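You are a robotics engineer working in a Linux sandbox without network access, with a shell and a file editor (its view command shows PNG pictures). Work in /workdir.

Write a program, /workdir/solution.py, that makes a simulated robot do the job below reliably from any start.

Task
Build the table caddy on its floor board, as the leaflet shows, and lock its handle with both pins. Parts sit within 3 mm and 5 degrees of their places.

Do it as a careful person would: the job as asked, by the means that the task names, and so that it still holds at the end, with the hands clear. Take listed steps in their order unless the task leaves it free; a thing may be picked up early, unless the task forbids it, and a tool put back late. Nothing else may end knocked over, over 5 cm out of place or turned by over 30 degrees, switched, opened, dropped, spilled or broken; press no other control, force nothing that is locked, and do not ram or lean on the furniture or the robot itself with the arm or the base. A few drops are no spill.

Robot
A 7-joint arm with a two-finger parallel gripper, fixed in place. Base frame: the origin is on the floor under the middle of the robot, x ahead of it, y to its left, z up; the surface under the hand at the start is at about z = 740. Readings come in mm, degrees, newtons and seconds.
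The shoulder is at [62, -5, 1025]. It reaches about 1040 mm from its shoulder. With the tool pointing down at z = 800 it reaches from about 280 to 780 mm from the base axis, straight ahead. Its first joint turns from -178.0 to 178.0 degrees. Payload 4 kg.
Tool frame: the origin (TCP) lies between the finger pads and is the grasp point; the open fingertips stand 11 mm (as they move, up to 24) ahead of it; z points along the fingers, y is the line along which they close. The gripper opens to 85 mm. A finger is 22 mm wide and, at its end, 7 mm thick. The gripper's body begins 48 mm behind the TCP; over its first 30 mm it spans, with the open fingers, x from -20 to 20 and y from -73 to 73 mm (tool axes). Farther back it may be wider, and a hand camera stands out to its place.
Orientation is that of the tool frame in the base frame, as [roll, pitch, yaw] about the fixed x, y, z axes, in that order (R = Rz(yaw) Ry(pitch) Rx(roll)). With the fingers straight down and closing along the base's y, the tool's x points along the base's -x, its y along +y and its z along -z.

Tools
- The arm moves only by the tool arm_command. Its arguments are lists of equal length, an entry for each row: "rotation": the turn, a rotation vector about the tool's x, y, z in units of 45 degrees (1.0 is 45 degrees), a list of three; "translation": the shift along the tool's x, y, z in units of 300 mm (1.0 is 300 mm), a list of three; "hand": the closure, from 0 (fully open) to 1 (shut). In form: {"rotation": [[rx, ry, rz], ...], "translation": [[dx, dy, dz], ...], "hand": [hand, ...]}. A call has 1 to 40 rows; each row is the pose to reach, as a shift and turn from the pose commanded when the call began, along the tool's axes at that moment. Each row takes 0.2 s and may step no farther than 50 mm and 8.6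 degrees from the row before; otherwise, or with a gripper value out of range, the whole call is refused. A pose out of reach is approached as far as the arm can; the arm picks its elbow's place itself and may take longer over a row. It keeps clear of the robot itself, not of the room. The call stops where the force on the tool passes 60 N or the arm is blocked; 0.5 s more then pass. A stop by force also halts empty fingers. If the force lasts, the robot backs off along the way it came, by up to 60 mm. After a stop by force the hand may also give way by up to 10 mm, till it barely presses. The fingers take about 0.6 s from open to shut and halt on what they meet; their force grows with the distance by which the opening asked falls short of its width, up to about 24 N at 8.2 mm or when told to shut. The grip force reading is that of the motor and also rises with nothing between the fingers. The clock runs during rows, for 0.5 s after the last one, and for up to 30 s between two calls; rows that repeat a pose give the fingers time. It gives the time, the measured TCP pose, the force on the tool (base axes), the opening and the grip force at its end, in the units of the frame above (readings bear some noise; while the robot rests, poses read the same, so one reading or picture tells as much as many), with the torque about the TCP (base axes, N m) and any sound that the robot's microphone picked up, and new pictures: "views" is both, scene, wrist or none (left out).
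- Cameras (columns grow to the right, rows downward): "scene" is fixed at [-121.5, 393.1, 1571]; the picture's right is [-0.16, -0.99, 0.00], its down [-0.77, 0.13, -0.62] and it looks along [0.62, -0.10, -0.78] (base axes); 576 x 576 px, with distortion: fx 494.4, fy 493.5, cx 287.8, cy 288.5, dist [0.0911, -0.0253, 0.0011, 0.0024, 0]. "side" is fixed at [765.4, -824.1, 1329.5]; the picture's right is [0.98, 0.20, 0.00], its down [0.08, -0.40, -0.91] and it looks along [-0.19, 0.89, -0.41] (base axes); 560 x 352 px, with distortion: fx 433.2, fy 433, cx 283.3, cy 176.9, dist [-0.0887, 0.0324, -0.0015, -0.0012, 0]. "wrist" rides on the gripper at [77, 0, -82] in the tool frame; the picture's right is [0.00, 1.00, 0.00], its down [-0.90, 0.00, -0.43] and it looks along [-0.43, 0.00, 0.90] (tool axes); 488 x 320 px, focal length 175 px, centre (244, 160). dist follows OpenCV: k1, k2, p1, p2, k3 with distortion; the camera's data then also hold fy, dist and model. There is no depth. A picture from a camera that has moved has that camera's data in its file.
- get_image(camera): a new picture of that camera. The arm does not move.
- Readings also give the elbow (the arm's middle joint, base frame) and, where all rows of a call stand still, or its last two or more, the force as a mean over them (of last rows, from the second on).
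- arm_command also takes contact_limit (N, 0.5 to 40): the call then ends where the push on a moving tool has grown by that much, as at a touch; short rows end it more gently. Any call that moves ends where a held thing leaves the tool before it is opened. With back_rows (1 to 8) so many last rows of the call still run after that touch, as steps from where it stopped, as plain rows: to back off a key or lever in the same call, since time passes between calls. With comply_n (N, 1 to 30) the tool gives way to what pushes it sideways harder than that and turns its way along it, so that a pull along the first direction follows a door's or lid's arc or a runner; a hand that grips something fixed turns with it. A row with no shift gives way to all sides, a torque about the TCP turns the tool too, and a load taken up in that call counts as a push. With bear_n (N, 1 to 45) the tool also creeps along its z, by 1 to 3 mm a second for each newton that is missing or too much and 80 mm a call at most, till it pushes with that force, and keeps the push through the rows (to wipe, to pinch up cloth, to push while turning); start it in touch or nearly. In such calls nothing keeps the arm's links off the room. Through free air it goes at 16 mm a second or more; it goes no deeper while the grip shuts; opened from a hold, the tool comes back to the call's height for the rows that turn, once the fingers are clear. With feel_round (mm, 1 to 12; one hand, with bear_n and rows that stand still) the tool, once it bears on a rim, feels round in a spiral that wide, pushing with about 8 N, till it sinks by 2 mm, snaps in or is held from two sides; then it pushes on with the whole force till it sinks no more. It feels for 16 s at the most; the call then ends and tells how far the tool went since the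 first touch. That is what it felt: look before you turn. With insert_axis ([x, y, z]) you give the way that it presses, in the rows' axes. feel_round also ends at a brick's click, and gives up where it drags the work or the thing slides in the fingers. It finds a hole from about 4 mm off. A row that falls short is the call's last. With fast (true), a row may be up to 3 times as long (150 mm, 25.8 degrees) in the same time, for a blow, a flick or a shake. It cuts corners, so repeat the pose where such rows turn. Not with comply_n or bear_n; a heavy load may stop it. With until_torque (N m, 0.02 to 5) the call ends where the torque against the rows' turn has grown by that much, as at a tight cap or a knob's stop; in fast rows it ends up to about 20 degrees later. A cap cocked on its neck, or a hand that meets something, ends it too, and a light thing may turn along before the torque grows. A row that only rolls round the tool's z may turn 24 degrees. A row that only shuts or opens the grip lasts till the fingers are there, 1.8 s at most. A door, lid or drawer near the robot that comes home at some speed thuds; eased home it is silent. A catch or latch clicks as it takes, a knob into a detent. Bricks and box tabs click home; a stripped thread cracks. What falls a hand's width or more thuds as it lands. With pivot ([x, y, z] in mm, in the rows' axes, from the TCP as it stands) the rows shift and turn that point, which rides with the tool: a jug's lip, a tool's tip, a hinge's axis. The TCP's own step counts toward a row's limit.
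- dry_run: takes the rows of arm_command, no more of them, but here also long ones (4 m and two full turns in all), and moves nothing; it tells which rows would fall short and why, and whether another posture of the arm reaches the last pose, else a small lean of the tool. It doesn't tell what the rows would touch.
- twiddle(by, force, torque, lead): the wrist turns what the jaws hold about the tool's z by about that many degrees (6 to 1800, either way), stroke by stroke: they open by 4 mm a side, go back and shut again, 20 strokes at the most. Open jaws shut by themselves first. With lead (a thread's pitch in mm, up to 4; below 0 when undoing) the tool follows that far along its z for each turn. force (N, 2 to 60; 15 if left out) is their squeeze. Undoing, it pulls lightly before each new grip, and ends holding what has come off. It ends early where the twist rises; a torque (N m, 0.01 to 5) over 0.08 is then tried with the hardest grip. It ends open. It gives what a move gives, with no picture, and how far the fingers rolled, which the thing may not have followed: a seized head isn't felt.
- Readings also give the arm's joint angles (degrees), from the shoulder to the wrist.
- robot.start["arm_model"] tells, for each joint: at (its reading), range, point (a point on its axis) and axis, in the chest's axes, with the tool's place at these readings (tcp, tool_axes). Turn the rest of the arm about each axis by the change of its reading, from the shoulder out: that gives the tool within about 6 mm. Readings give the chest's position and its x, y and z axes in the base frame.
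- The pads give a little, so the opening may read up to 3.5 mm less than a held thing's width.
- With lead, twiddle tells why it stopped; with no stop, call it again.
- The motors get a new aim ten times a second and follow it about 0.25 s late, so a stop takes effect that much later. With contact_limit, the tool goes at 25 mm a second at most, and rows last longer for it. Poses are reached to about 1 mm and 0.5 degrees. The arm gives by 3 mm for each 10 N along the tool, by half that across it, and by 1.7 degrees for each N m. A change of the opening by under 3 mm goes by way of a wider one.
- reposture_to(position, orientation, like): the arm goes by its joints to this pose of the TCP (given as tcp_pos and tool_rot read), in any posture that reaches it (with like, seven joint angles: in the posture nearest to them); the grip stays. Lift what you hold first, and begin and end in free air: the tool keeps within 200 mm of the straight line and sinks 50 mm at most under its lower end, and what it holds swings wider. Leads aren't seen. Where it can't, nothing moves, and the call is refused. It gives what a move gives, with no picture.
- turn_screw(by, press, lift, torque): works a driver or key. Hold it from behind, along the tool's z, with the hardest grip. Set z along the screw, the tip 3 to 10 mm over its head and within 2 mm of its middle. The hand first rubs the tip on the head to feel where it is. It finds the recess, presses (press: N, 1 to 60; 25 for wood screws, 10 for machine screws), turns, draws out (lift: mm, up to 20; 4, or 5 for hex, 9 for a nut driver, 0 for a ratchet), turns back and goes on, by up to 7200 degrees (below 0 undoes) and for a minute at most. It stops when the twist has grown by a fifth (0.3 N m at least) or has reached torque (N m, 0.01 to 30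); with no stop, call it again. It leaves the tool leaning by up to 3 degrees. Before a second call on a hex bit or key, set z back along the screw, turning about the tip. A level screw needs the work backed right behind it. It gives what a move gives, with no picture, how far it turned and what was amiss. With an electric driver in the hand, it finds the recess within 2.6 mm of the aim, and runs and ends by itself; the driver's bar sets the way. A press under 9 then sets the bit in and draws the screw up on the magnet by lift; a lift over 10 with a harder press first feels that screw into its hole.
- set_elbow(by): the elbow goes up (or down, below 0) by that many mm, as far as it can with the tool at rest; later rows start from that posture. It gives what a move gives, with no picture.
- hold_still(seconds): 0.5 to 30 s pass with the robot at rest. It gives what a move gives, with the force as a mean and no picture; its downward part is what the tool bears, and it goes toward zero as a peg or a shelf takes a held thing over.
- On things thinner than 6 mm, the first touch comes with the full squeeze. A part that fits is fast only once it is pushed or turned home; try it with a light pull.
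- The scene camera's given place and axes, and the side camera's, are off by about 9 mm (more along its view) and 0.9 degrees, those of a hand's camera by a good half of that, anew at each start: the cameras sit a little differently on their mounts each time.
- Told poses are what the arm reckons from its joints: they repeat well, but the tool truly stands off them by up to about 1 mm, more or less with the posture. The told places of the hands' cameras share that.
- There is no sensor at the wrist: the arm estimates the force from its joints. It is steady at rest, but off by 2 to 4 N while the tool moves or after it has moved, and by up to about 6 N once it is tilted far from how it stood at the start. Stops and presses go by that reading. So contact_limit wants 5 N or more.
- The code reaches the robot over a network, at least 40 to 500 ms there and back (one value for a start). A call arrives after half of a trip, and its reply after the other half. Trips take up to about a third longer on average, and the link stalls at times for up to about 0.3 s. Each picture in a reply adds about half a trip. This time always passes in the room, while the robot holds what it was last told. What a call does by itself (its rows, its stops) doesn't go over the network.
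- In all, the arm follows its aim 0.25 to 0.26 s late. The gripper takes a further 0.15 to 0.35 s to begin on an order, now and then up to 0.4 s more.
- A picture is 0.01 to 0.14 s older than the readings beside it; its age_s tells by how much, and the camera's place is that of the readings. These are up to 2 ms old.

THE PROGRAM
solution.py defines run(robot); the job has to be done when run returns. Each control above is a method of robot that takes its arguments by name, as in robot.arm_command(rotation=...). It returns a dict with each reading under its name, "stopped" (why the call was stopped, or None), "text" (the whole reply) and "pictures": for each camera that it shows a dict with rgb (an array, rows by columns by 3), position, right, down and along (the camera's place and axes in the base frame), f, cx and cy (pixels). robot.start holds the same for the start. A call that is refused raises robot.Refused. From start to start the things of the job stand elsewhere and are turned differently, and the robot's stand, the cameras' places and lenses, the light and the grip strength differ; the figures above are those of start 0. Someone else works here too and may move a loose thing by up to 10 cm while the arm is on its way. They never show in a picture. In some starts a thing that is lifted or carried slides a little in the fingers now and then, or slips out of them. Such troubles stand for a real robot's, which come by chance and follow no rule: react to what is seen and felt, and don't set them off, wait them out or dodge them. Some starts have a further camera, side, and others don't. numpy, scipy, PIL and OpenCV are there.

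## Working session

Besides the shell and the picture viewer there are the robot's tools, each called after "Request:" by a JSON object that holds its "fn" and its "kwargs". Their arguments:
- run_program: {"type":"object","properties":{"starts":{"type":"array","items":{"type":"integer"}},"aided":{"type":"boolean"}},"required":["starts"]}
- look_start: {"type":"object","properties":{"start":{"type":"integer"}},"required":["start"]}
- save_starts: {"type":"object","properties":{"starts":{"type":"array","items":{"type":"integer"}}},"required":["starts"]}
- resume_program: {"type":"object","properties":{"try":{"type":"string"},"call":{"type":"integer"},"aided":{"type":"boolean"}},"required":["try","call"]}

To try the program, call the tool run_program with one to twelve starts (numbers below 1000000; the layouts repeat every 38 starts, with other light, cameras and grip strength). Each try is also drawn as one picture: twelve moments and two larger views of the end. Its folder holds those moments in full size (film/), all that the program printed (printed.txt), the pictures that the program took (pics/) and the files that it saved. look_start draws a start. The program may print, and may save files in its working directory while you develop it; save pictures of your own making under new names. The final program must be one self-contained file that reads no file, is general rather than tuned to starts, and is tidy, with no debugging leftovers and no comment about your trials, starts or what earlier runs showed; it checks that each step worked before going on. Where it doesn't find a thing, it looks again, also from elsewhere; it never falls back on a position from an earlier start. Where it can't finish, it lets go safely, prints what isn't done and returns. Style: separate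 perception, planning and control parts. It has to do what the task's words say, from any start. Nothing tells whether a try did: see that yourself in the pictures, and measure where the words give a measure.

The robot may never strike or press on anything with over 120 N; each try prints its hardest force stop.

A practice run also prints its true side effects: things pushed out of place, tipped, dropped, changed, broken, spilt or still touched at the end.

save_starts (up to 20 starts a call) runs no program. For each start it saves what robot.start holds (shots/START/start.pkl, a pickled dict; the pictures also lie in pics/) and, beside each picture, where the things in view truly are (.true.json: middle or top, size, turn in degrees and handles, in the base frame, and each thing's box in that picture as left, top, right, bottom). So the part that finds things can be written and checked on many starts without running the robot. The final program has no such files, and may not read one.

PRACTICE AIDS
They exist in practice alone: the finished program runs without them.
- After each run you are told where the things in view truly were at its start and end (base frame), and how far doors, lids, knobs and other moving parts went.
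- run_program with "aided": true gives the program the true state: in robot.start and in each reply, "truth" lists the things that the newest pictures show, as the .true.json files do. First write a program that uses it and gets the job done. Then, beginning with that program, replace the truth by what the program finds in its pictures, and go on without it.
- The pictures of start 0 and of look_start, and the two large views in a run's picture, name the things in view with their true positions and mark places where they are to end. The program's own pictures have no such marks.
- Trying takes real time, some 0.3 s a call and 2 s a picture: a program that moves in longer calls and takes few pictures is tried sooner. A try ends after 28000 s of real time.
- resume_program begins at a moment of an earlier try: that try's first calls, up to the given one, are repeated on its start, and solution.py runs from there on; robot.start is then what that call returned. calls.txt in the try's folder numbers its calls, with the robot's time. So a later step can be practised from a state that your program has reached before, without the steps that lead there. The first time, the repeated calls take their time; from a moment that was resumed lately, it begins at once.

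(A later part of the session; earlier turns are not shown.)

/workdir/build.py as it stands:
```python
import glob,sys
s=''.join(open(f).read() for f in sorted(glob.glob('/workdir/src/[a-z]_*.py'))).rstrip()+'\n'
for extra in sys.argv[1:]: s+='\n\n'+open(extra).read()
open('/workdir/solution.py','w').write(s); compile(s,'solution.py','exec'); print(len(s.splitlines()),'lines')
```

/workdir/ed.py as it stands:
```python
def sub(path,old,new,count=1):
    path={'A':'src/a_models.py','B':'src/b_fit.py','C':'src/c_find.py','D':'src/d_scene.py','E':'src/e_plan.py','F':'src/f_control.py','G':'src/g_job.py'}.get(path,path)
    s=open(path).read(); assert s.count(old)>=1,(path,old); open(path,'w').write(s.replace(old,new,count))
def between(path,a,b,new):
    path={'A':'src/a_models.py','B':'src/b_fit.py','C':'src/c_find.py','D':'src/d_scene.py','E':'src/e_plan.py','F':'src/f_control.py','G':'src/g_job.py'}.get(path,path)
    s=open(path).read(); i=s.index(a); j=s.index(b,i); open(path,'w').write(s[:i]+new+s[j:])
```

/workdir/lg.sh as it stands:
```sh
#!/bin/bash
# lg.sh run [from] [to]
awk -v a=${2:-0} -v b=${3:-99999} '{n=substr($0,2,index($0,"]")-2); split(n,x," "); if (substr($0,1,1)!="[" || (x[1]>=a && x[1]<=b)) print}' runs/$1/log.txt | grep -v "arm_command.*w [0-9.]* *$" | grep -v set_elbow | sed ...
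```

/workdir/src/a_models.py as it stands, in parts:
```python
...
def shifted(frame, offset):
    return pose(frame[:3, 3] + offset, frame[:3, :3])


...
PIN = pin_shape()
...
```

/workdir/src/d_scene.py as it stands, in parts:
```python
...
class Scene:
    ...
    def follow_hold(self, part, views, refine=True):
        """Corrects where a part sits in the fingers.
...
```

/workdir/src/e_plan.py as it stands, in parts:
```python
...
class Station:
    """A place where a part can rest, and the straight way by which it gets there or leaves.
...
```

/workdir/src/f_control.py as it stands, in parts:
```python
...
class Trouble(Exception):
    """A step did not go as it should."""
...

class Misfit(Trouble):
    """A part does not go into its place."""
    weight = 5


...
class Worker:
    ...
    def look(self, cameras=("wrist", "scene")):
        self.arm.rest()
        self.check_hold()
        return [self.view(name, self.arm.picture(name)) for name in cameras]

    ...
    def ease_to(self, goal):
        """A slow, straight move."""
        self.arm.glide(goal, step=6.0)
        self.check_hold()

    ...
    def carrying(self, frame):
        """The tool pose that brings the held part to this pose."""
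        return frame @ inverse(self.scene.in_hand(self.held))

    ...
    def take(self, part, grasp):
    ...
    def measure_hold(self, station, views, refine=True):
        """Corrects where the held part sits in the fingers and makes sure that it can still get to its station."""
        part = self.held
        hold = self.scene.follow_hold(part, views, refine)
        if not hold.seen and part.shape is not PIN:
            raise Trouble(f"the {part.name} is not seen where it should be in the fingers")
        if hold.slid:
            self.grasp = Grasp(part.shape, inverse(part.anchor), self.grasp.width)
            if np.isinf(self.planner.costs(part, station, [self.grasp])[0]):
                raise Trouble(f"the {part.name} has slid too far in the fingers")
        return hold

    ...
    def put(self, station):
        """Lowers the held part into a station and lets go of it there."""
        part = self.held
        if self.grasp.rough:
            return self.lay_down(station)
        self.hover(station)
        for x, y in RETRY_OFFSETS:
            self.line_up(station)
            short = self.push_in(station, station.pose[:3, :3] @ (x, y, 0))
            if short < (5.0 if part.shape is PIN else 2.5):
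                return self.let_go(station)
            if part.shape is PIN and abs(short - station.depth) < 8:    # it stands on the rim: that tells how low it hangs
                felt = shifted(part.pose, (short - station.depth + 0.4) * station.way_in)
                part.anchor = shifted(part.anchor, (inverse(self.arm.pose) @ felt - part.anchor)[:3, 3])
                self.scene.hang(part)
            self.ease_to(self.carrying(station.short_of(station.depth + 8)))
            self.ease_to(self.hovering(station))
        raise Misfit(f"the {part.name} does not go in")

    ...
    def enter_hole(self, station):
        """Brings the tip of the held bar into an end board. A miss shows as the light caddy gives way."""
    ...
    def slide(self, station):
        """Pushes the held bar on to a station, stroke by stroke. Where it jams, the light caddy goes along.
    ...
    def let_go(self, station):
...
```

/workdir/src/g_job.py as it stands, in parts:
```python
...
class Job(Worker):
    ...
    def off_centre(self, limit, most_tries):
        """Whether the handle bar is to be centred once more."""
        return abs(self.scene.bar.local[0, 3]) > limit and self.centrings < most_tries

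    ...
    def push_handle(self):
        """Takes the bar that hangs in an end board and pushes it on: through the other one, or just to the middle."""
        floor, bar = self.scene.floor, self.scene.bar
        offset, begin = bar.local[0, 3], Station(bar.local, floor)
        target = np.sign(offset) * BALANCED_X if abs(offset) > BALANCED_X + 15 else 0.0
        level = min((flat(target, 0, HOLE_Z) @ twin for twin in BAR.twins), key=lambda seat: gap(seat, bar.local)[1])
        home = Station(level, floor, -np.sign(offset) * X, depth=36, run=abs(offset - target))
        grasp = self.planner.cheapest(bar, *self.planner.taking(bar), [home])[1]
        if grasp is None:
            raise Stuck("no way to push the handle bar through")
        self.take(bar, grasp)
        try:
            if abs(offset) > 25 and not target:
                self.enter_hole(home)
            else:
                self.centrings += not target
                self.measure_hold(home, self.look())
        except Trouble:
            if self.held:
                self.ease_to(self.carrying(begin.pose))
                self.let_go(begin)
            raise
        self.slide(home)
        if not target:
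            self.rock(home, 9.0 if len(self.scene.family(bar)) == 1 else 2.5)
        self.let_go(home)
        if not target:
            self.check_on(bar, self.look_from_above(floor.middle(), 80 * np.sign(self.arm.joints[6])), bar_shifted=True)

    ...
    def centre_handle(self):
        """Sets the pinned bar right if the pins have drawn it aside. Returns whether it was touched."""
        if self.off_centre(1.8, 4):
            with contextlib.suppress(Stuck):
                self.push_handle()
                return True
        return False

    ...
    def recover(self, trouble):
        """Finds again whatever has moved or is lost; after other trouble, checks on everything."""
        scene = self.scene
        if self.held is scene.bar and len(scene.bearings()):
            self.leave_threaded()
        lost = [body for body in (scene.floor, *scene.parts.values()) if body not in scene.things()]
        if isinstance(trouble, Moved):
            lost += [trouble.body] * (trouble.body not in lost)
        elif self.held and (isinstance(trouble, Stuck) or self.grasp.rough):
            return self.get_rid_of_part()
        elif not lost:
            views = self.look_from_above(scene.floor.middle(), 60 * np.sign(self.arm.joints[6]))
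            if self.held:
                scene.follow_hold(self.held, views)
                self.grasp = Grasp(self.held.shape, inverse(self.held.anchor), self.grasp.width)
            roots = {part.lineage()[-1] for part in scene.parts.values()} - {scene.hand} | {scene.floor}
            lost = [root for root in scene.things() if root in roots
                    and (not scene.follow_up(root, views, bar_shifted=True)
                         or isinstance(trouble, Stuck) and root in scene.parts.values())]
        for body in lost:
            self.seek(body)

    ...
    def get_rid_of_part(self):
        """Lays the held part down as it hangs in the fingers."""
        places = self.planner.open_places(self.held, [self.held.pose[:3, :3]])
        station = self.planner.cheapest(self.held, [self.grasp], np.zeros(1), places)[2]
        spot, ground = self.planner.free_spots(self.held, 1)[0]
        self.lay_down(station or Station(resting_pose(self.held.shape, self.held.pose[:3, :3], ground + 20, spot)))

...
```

```bash
cd /workdir && ./lg.sh 026_start387 180 240 | cut -c1-150 | head -24; echo; ./lg.sh 026_start413 130 215 | cut -c1-150 | head -32; echo; ./lg.sh 026_start387 468 500 | cut -c1-150 | head -20
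```

```text
[183 316] follow_up side rail 1 True moved [0.45 0.01 0.08 -0.17 -0.04 0.21] wr1.00/140 sc0.97/35 
[183 316] TAKE side rail 2 w8 tip[-20. 0. -8.] tilt0
[188 324] follow_up side rail 2 True moved [-0.09 0.12 0.06 0.31 -0.01 0.06] wr1.00/137 sc0.84/56 
[195 335] taken w 8.0 [6. 58. -2.2 53.5 2.3 68.7 40.5]
[195 335] PUT floor board [0. 42. 42. 0. 0. 180.] w8 tip[-20. 0. -8.] tilt0
[196 338] arm_command 15 [556.8 180.6 865.6] F [0.6 -0.4 0.8] w 0.0  9: the held thing left the too 
[198 341] TROUBLE the side rail 2 is not where it was
[198 341] SEEK side rail 2 [574.3 191.09 849.6 ]
[208 350] find side rail 2 True [672.39 127.14 779.11 0.06 -0.51 -136.59] 0.95 
[208 350] EXAMINE [672.39 127.14 779.11]
[220 369] find side rail 2 True [672.11 126.92 779.23 -0.39 -0.13 43.45] 0.96 
[220 369] TAKE side rail 2 w8 tip[-20. 0. -8.] tilt0
[225 387] follow_up side rail 2 True moved [-0.13 -0.13 -0. 0.17 -0.02 -0.08] wr1.00/142 sc0.95/63 
[230 396] taken w 8.0 [10.4 51.2 -1.1 65.9 1.6 62.9 31.6]
[230 396] PUT floor board [0. 42. 42. 0. 0. 180.] w8 tip[-20. 0. -8.] tilt0
[234 401] hold side rail 2 True 0.0 slid [0.2 0.63 0.03 -0.13 0.45 -0.06] wr0.95/110 sc0.90/41 
[234 401] follow_up floor board True moved [0.09 -0.15 0.18 -0.01 0. 0.04] wr0.69/16 sc1.00/75 
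[238 405] hold side rail 2 True 0.0 slid [-0.03 0.4 -0.03 -0.15 0.25 0.02] wr0.91/108 sc0.97/33 
[238 405] follow_up floor board True moved [0.29 -0.19 0.02 -0.01 -0.05 -0.02] wr0.67/54 sc1.00/66 

[134 219] follow_up side rail 1 True moved [-0.25 -0.02 -0.33 -0.15 0.03 -0.04] wr1.00/223 sc0.94/67 
[141 231] taken w 8.1 [18.2 63. 0.4 42.4 -0.5 74.6 23.9]
[141 231] PUT floor board [0. 42. 42. 0. 0. 0.] w8 tip[-20. 0. -8.] tilt0
[142 234] arm_command 34 [678.5 203.5 1007.7] F [-0.3 -0.2 1.3] w 0.0  9: the held thing left the too 
[144 237] TROUBLE the side rail 1 is not where it was
[144 237] SEEK side rail 1 [695.58 217.58 995.09]
[154 246] find side rail 1 True [731.48 201.96 760.31 108.77 40.65 26.22] 0.96 
[154 246] EXAMINE [731.48 201.96 760.31]
[166 266] find side rail 1 True [731.24 201.99 760.35 108.91 40.73 26.08] 0.97 
[166 266] TAKE side rail 1 ROUGH w36 tip[2. -6. 3.] tilt15
[171 300] follow_up side rail 1 True moved [-0.02 0.2 -0.15 0.36 0. 0.02] wr0.95/175 sc1.00/65 
[178 311] taken w 36.5 [10.3 57.4 -7.3 62.7 -0.7 46.7 27.7]
[178 311] PUT None [626.4 252.18 759.65 114.54 -3.99 -2.64] ROUGH w36 tip[2. -6. 3.] tilt15
[178 311] LAY [626.4 252.18 759.65 114.54 -3.99 -2.64]
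[179 314] arm_command 13 [686.9 221.9 830.2] F [-1.2 2.5 0.7] w 0.0  9: the held thing left the too 
[181 318] TROUBLE the side rail 1 is not where it was
[181 318] SEEK side rail 1 [690.28 223.44 815.31]
[191 327] find side rail 1 True [720.2 208.04 764.98 87.6 25.32 25.23] 0.97 
[191 327] EXAMINE [720.2 208.04 764.98]
[203 348] find side rail 1 True [719.87 208.2 765.06 87.32 25.29 25.3 ] 0.96 
[203 348] TAKE side rail 1 w36 tip[-57. -1. 0.] tilt15
[208 385] follow_up side rail 1 True moved [0.02 -0.05 -0.4 -0.04 0.03 0.05] wr1.00/130 sc0.92/76 
[215 396] taken w 36.0 [29.4 49.9 28.1 82.5 -39.5 42.9 -133.1]
[215 396] PUT end kit [-60. 45. 116. 69.28 69.28 -69.28] w36 tip[-57. -1. 0.] tilt75

[470 718] hold pin 2 True 0.0 slid [1.6 -0.25 0.16 0.13 0.07 0.04] wr0.48/25 sc0.00/0 
[470 718] follow_up handle bar True moved [0.17 0.05 -0.12 -0.03 -0. -0.01] barx -0.9 wr1.00/30 sc0.79/38 
[477 727] arm_command 5 [317.7 300.2 939.2] F [-0.8 1.6 3.8] w 16.0  4 touch
[477 727] pushed: short 1.9 off [-0.07 0.29 1.93 0.51 0.1 0.07] [22.6 22.4 -35.9 104.8 15.5 57.1 129.1]
[482 732] follow_up pin 2 False moved [0. 0. 0. 0. 0. 0.] barx -0.9 wr0.34/23 sc0.78/9 
[482 732] TROUBLE the pin 2 is not where it was
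[482 732] SEEK pin 2 [324.03 301.54 912.69]
[492 742] follow_up pin 2 True moved [0.3 1.12 -0.5 -0.17 0.22 0.08] barx -1.9 wr0.87/15 sc0.75/12 wr0.86/16 
[492 742] TAKE pin 1 w16 tip[0. -9. 5.] tilt0
[498 754] follow_up pin 1 True moved [-1.02 0.02 -0.47 -0.87 -0.01 0.12] barx -1.9 wr0.92/24 sc1.00/8 
```

```bash
cd /workdir && for f in runs/02[0-6]_*/log.txt; do awk -v f=$f '/TAKE/{k=$0; sub(/.*TAKE /,"",k); k=substr(k,1,1)} /pushed: short/{s=$0; sub(/.*short /,"",s); split(s,a," "); if (a[1]<2.5 || (k=="p" && a[1]<5)) print k, int(a[1]+100.5)-100}' $f; done | sort | uniq -c | sort -k2,2 -k3,3n | awk '{printf "%s:%s×%s  ", $2,$3,$1}'; echo; grep -H "pushed: short -[3-9]\|pushed: short -2\.[5-9]" runs/02[0-6]_*/log.txt | cut -c1-130
```

```text
d:-1×3  d:0×24  d:1×10  e:-1×6  e:0×33  e:1×32  e:2×3  h:0×1  p:-4×1  p:-3×1  p:-2×3  p:-1×23  p:0×32  p:1×12  p:2×4  s:-1×12  s:0×44  s:1×16  s:2×2  
runs/021_start243/log.txt:[524   790]   pushed: short -3.2 off [ 0.62  0.01 -3.25 -0.05 -0.3   0.32] [ 55.8  53.1 -10.9  78.5 -25.
runs/026_start413/log.txt:[554   880]   pushed: short -3.7 off [ 0.42 -1.74 -3.72 -0.35  0.07  0.1 ] [ 10.8  63.   -6.9  39.1 -37.
```

```bash
cd /workdir && ./lg.sh 021_start243 490 560 | cut -c1-150 | grep -v "follow_up handle bar True" | head -20; grep -H "pushed: short -1\.[5-9]\|pushed: short -2" runs/02[0-6]_*/log.txt | cut -c1-110
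```

```text
[493 751] hold pin 2 True 0.0 slid [0.57 -0.18 0.27 0.05 -0.17 0.08] wr0.92/16 sc0.93/14 
[497 755] hold pin 2 True 0.0 slid [0.57 -0.18 0.27 0.05 -0.17 0.08] wr0.59/16 sc0.90/10 
[497 755] TROUBLE the handle bar has shifted
[502 761] hold pin 2 True 0.0 slid [0.66 -0.21 0.17 0.06 0.1 0.05] sc1.00/3 wr0.94/17 si0.93/14 
[502 761] follow_up floor board True moved [0.25 0.28 -0.17 0.04 -0.03 -0.04] barx 40.8 sc1.00/100 wr0.96/48 si0.99/48 
[502 761] follow_up end kit True moved [-0.26 -0.67 -0.06 -0.03 0.02 0.01] barx 40.8 sc0.91/167 wr0.92/54 si0.92/205 
[502 761] PUT end kit [70. 20. 26. 0. 0. 90.] w16 tip[0. 18. 6.] tilt30
[506 768] hold pin 2 True 0.0 slid [0.78 0.18 0.59 -0.04 -0.05 0. ] wr0.93/15 sc0.93/15 
[506 768] follow_up end kit True moved [0.38 0.71 0. -0.02 0.01 -0.02] barx 40.8 wr0.97/243 sc0.92/166 
[510 773] hold pin 2 True 9.9 slid [-2.86 -0.16 4.69 0.06 1.53 0.07] wr0.88/16 sc0.93/15 
[510 773] follow_up end kit True moved [-0.36 0.2 0.01 0.02 -0.02 0.05] barx 40.8 wr0.95/293 sc0.89/134 
[514 777] hold pin 2 True 0.0 slid [-2.92 0.07 4.52 -0.06 1.26 -0.01] wr0.91/15 sc0.82/17 
[514 777] follow_up end kit True moved [0.41 0.13 -0.04 -0.03 0.01 0.02] barx 40.8 wr0.96/240 sc0.93/166 
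[518 782] hold pin 2 True 0.0 slid [-2.92 0.07 4.52 -0.06 1.26 -0.01] wr0.93/15 sc0.79/14 
[518 782] follow_up end kit True moved [-0.35 -0.31 -0.02 0.02 0.03 -0.02] barx 40.8 wr0.97/286 sc0.92/140 
[524 790] pushed: short -3.2 off [0.62 0.01 -3.25 -0.05 -0.3 0.32] [55.8 53.1 -10.9 78.5 -25.8 35.8 77.2]
[529 795] follow_up pin 2 True moved [0.97 0.42 0.1 -0.16 1.45 0.15] barx 40.8 wr0.86/22 sc1.00/16 
[529 795] TAKE handle bar w16 tip[-56. 0. -10.] tilt0
[540 813] taken w 16.0 [55.3 52.8 21.8 48.9 -17.8 81.5 -1.9]
[540 813] ENTER [0. 0. 145. 0. 0. 0.] w16 tip[-56. 0. -10.] tilt0
runs/022_start300/log.txt:[630  1134]   pushed: short -1.7 off [ 0.66 -0.66 -1.68 -0.23 -0.09 -0.06] [ 53.   4
runs/022_start303/log.txt:[600  1071]   pushed: short -1.7 off [-0.19  1.06 -1.67  0.17  0.26 -0.08] [47.4 29.
runs/026_start401/log.txt:[155   258]   pushed: short -1.5 off [ 0.02 -0.14 -1.48 -0.23 -0.61  0.34] [ 43.5  4
runs/026_start401/log.txt:[402   600]   pushed: short -1.5 off [ 0.05  0.27 -1.53  0.14 -0.2  -0.07] [ 26.3  4
runs/026_start402/log.txt:[110   185]   pushed: short -1.5 off [ 1.17  0.22 -1.52  0.05 -0.44 -0.14] [ 54.   3
runs/026_start406/log.txt:[406   600]   pushed: short -1.8 off [ 0.43  0.1  -1.82  0.45 -0.08 -0.01] [ 32.   2
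```

View /workdir/runs/026_start413/o547_hold.jpg

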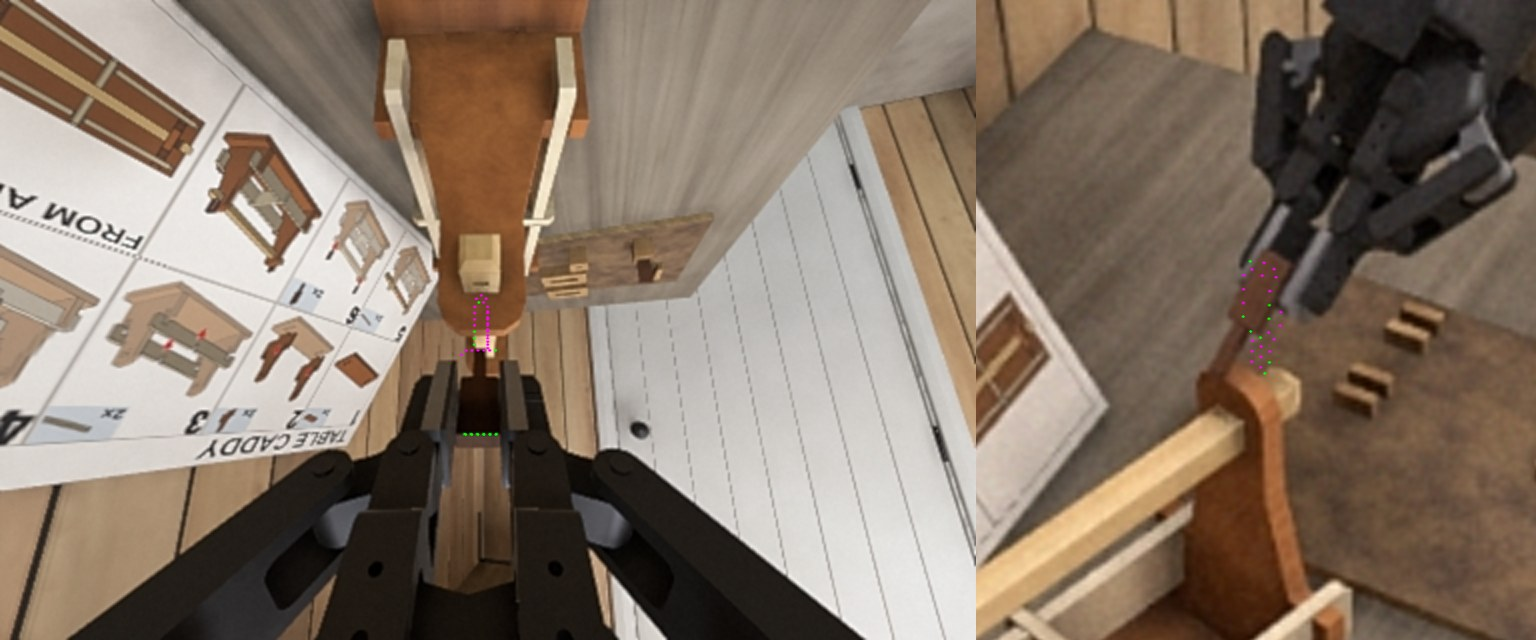

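```bash
cd /workdir && for f in runs/02[0-6]_*/log.txt; do awk -v f=$f '/TAKE pin/{if(s~/F/)print f, s; s=""} /hold pin/{s=s ($0~/False/?"F":"t")} /pushed/{x=$0; sub(/.*short /,"",x); split(x,a," "); if(s!="") s=s "(" a[1] ")"} /TAKE [^p]/{if(s~/F/)print f, s; s=""} END{if(s~/F/)print f,s}' $f; done | cut -c1-170; grep -c "TAKE pin" runs/02[0-6]_*/log.txt | awk -F: '{n+=$2} END{print n}'
```

```text
runs/026_start413/log.txt tt(23.7)tt(22.6)tt(22.0)tFtFF(-3.7)
105
```

```bash
cd /workdir && cp -r src src_v8 && cat > e17.py <<'EOF'
from ed import *
sub('F','''class Misfit(Trouble):''','''class Slipped(Trouble):
    """It is not known how the held part sits in the fingers."""


class Misfit(Trouble):''')
sub('F','''        if not hold.seen and part.shape is not PIN:
            raise Trouble(f"the {part.name} is not seen where it should be in the fingers")
''','''        if not hold.seen:
            raise Slipped(f"the {part.name} is not seen where it should be in the fingers")
''')
sub('F','''            if short < (5.0 if part.shape is PIN else 2.5):
                return self.let_go(station)
''','''            if -2.8 < short < 5.0 if part.shape is PIN and station.parent else short < 2.5:
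                return self.let_go(station)
''')
sub('G','''        elif self.held and (isinstance(trouble, Stuck) or self.grasp.rough):
            return self.get_rid_of_part()
''','''        elif self.held and (isinstance(trouble, Stuck) or self.grasp.rough
                            or isinstance(trouble, Slipped) and self.held.shape is PIN):
            return self.get_rid_of_part()
''')
sub('G','''            if self.held:
                scene.follow_hold(self.held, views)
                self.grasp''','''            if self.held:
                if not scene.follow_hold(self.held, views).seen:
                    return self.get_rid_of_part()
                self.grasp''')
between('G','''        self.take(bar, grasp)
        try:''','''        self.slide(home)
        if not target:
            self.rock''','''        self.take(bar, grasp)
        self.measure_hold(home, self.look())
        if not target and abs(offset) > 55:
            self.slide(Station(shifted(level, -45 * home.local_way), floor, home.local_way))
        if not target and abs(offset) > 25:
            try:
                self.enter_hole(home)
            except Trouble:
                if self.held:       # back to where it is balanced
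                    self.ease_to(self.carrying(begin.pose))
                    self.let_go(begin)
                raise
        self.centrings += abs(offset) <= 25
''')
sub('G','self.off_centre(1.8, 4)','self.off_centre(1.6, 4)')
EOF
cat ed.py; python e17.py && sed -n '/def push_handle/,/def next_step/p' src/g_job.py
```

```text
def sub(path,old,new,count=1):
    path={'A':'src/a_models.py','B':'src/b_fit.py','C':'src/c_find.py','D':'src/d_scene.py','E':'src/e_plan.py','F':'src/f_control.py','G':'src/g_job.py'}.get(path,path)
    s=open(path).read(); assert s.count(old)>=1,(path,old); open(path,'w').write(s.replace(old,new,count))
def between(path,a,b,new):
    path={'A':'src/a_models.py','B':'src/b_fit.py','C':'src/c_find.py','D':'src/d_scene.py','E':'src/e_plan.py','F':'src/f_control.py','G':'src/g_job.py'}.get(path,path)
    s=open(path).read(); i=s.index(a); j=s.index(b,i); open(path,'w').write(s[:i]+new+s[j:])
    def push_handle(self):
        """Takes the bar that hangs in an end board and pushes it on: through the other one, or just to the middle."""
        floor, bar = self.scene.floor, self.scene.bar
        offset, begin = bar.local[0, 3], Station(bar.local, floor)
        target = np.sign(offset) * BALANCED_X if abs(offset) > BALANCED_X + 15 else 0.0
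        level = min((flat(target, 0, HOLE_Z) @ twin for twin in BAR.twins), key=lambda seat: gap(seat, bar.local)[1])
        home = Station(level, floor, -np.sign(offset) * X, depth=36, run=abs(offset - target))
        grasp = self.planner.cheapest(bar, *self.planner.taking(bar), [home])[1]
        if grasp is None:
            raise Stuck("no way to push the handle bar through")
        self.take(bar, grasp)
        self.measure_hold(home, self.look())
        if not target and abs(offset) > 55:
            self.slide(Station(shifted(level, -45 * home.local_way), floor, home.local_way))
        if not target and abs(offset) > 25:
            try:
                self.enter_hole(home)
            except Trouble:
                if self.held:       # back to where it is balanced
                    self.ease_to(self.carrying(begin.pose))
                    self.let_go(begin)
                raise
        self.centrings += abs(offset) <= 25
        self.slide(home)
        if not target:
            self.rock(home, 9.0 if len(self.scene.family(bar)) == 1 else 2.5)
        self.let_go(home)
        if not target:
            self.check_on(bar, self.look_from_above(floor.middle(), 80 * np.sign(self.arm.joints[6])), bar_shifted=True)

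    def next_step(self):
```

```bash
cd /workdir && cat > e18.py <<'EOF'
from ed import *
sub('F','''            if -2.8 < short < 5.0 if part.shape is PIN and station.parent else short < 2.5:
''','''            beside = part.shape is PIN and station.parent and short < -2.8      # its head has met nothing
            if short < (5.0 if part.shape is PIN else 2.5) and not beside:
''')
EOF
python e18.py; cat x_fault.py; export OMP_NUM_THREADS=1 OPENBLAS_NUM_THREADS=1; python sim.py "[3,16]"
```

```text
_F={}
_init=Job.__init__
def _finit(s,robot):
    _init(s,robot); rnd=_F['rnd']=np.random.default_rng(int(np.asarray(robot.start['pictures']['scene']['rgb']).sum()))
    shapes=[RAIL,DIVIDER,BAR,PIN]
    _F['drop']=[shapes[i] for i in rnd.permutation(4)[:2]]
    _F['stale']=int(rnd.integers(0,9)); _F['takes']=0; _F['when']=int(rnd.integers(2)); _F['bar']=rnd.uniform()<0.4
    _p('FAULTS',[_NAMES[x] for x in _F['drop']],_F['stale'],_F['when'],_F['bar'])
Job.__init__=_finit
def _stale(s,body):
    rnd=_F['rnd']; others=Boxes.join(b.boxes() for b in s.scene.things() if body not in b.lineage() and b.shape.wood!='board' and s.scene.hand not in b.lineage())
    for _ in range(50):
        d=turn(Z*rnd.uniform(0,360))@X*rnd.uniform(50,100); F=pose(body.pose[:3,3]+d,turn(Z*rnd.uniform(-15,15))@body.pose[:3,:3])
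        if body.shape.boxes.moved(F).clearance(others)>5 and np.linalg.norm(F[:2,3])<700: break
    body.put(F); _p('STALE',body.name,d)
_fetch=Job.fetch
def _ffetch(s,parts,goals):
    if not s.held:
        if _F['takes']==_F['stale'] and _F['when']==0: _F['stale']=-1; _stale(s,s.scene.floor)
        if _F['bar'] and parts[0] is s.scene.bar: _F['bar']=False; _stale(s,s.scene.bar)
    r=_fetch(s,parts,goals)
    if _F['takes']==_F['stale']: _F['stale']=-1; _stale(s,s.scene.floor)
    _F['takes']+=1
    return r
Job.fetch=_ffetch
_hover=Worker.hover
def _fhover(s,station):
    if s.held.shape in _F['drop']:
        _F['drop'].remove(s.held.shape); arm=s.arm
        path=s.planner.route(arm.pose,s.hovering(station),round(arm.width),s.held,arm.joints[6])
        if path is not None:
            k=int(_F['rnd'].integers(2,len(path))); follow=arm.follow
            def f(p,**o):
                arm.follow=follow; follow(p[:k]); _p('DROP',s.held.name,s.held.middle()); arm.closure=0.6; follow([arm.pose]*3); arm.closure=1.0
                return follow(np.concatenate([[arm.pose]*4,p[k:]]))
            arm.follow=f
    return _hover(s,station)
Worker.hover=_fhover
3 ok room 35 14s e:w12t8 p:w16t0[8,5] p:w16t0[-9,5]
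16 ok room 7 7s e:w12t45 e:w12t30 p:w16t30[18,7] p:w16t0[-9,5]
```

```bash
cd /workdir && for s in 393 406 415 390 401 396 417 413 387 409 400 402; do echo $s $(grep -m1 "find handle bar" runs/026_start$s/log.txt | sed 's/  */ /g' | cut -c1-70) $(grep -m1 "follow_up handle bar" runs/026_start$s/log.txt | sed 's/  */ /g; s/.*moved//' | cut -c1-40); done; python build.py x_debug.py x_fault.py
```

```text
393 [ 16 19] find handle bar True [358.47 283.74 747.92 0.11 0.04 41.95] 0 [ 0.45 0.11 0.35 0.65 -0.2 0.01] wr0.99
406 [ 17 21] find handle bar True [ 748.03 -1.91 748.17 37.14 -103.2 -105. [0.79 1.2 0.08 0.06 0.07 0.33] wr1.00/1
415 [ 16 16] find handle bar True [ 598.68 195.03 756.55 -0.34 0.66 -134.7 [ 1.26 0.08 2.12 0.09 0.71 -0. ] wr1.00
390 [ 16 23] find handle bar True [ 480.55 283.25 756.5 -0.58 1.26 -160.49 [ 0.08 0.35 0.14 -0.76 -0.12 0.03] wr1.
401 [ 17 20] find handle bar True [646.41 20.37 747.81 -0.03 0.02 49.6 ] 0 [0.8 0.48 1.41 0.19 0.22 0.07] wr1.00/9
396 [ 16 18] find handle bar True [534.46 377.72 756.8 -0.59 -0.34 51.44] [-0.17 0.09 0.18 0.06 -0.06 0.07] wr1.0
417 [ 17 17] find handle bar True [ 739.72 196.81 747.62 -1.07 1.71 -134.8 [-0.45 -0.41 -0.71 -0.11 0.04 -0.02] wr
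413 [ 17 21] find handle bar True [432.16 360.9 747.9 1.82 -0.7 -50.93] 0. [-0.35 0.7 1.99 0.29 0.41 -0.03] wr1.00
387 [ 16 17] find handle bar True [ 697.49 220.44 757.07 0.48 -1.67 -138.9 [-0.29 -0.33 -0.09 -0.01 -0.1 -0.01] wr
409 [ 17 25] find handle bar True [ 638.33 257.74 757.09 0.68 -1.9 -133.07 [-0.24 -0.6 -0.16 -0.44 -0.17 -0.1 ] wr
400 [ 16 17] find handle bar True [627.55 253.11 757.46 -3.99 -2.07 48.67] [ 0.33 -0.75 -0.49 0.23 0.4 -0.26] wr1.
402 [ 16 16] find handle bar True [629.65 162.44 747.75 -0.48 0.05 43.47] [-0.16 0.33 -0.3 -0.02 0.31 -0.01] wr1.
2674 lines
```

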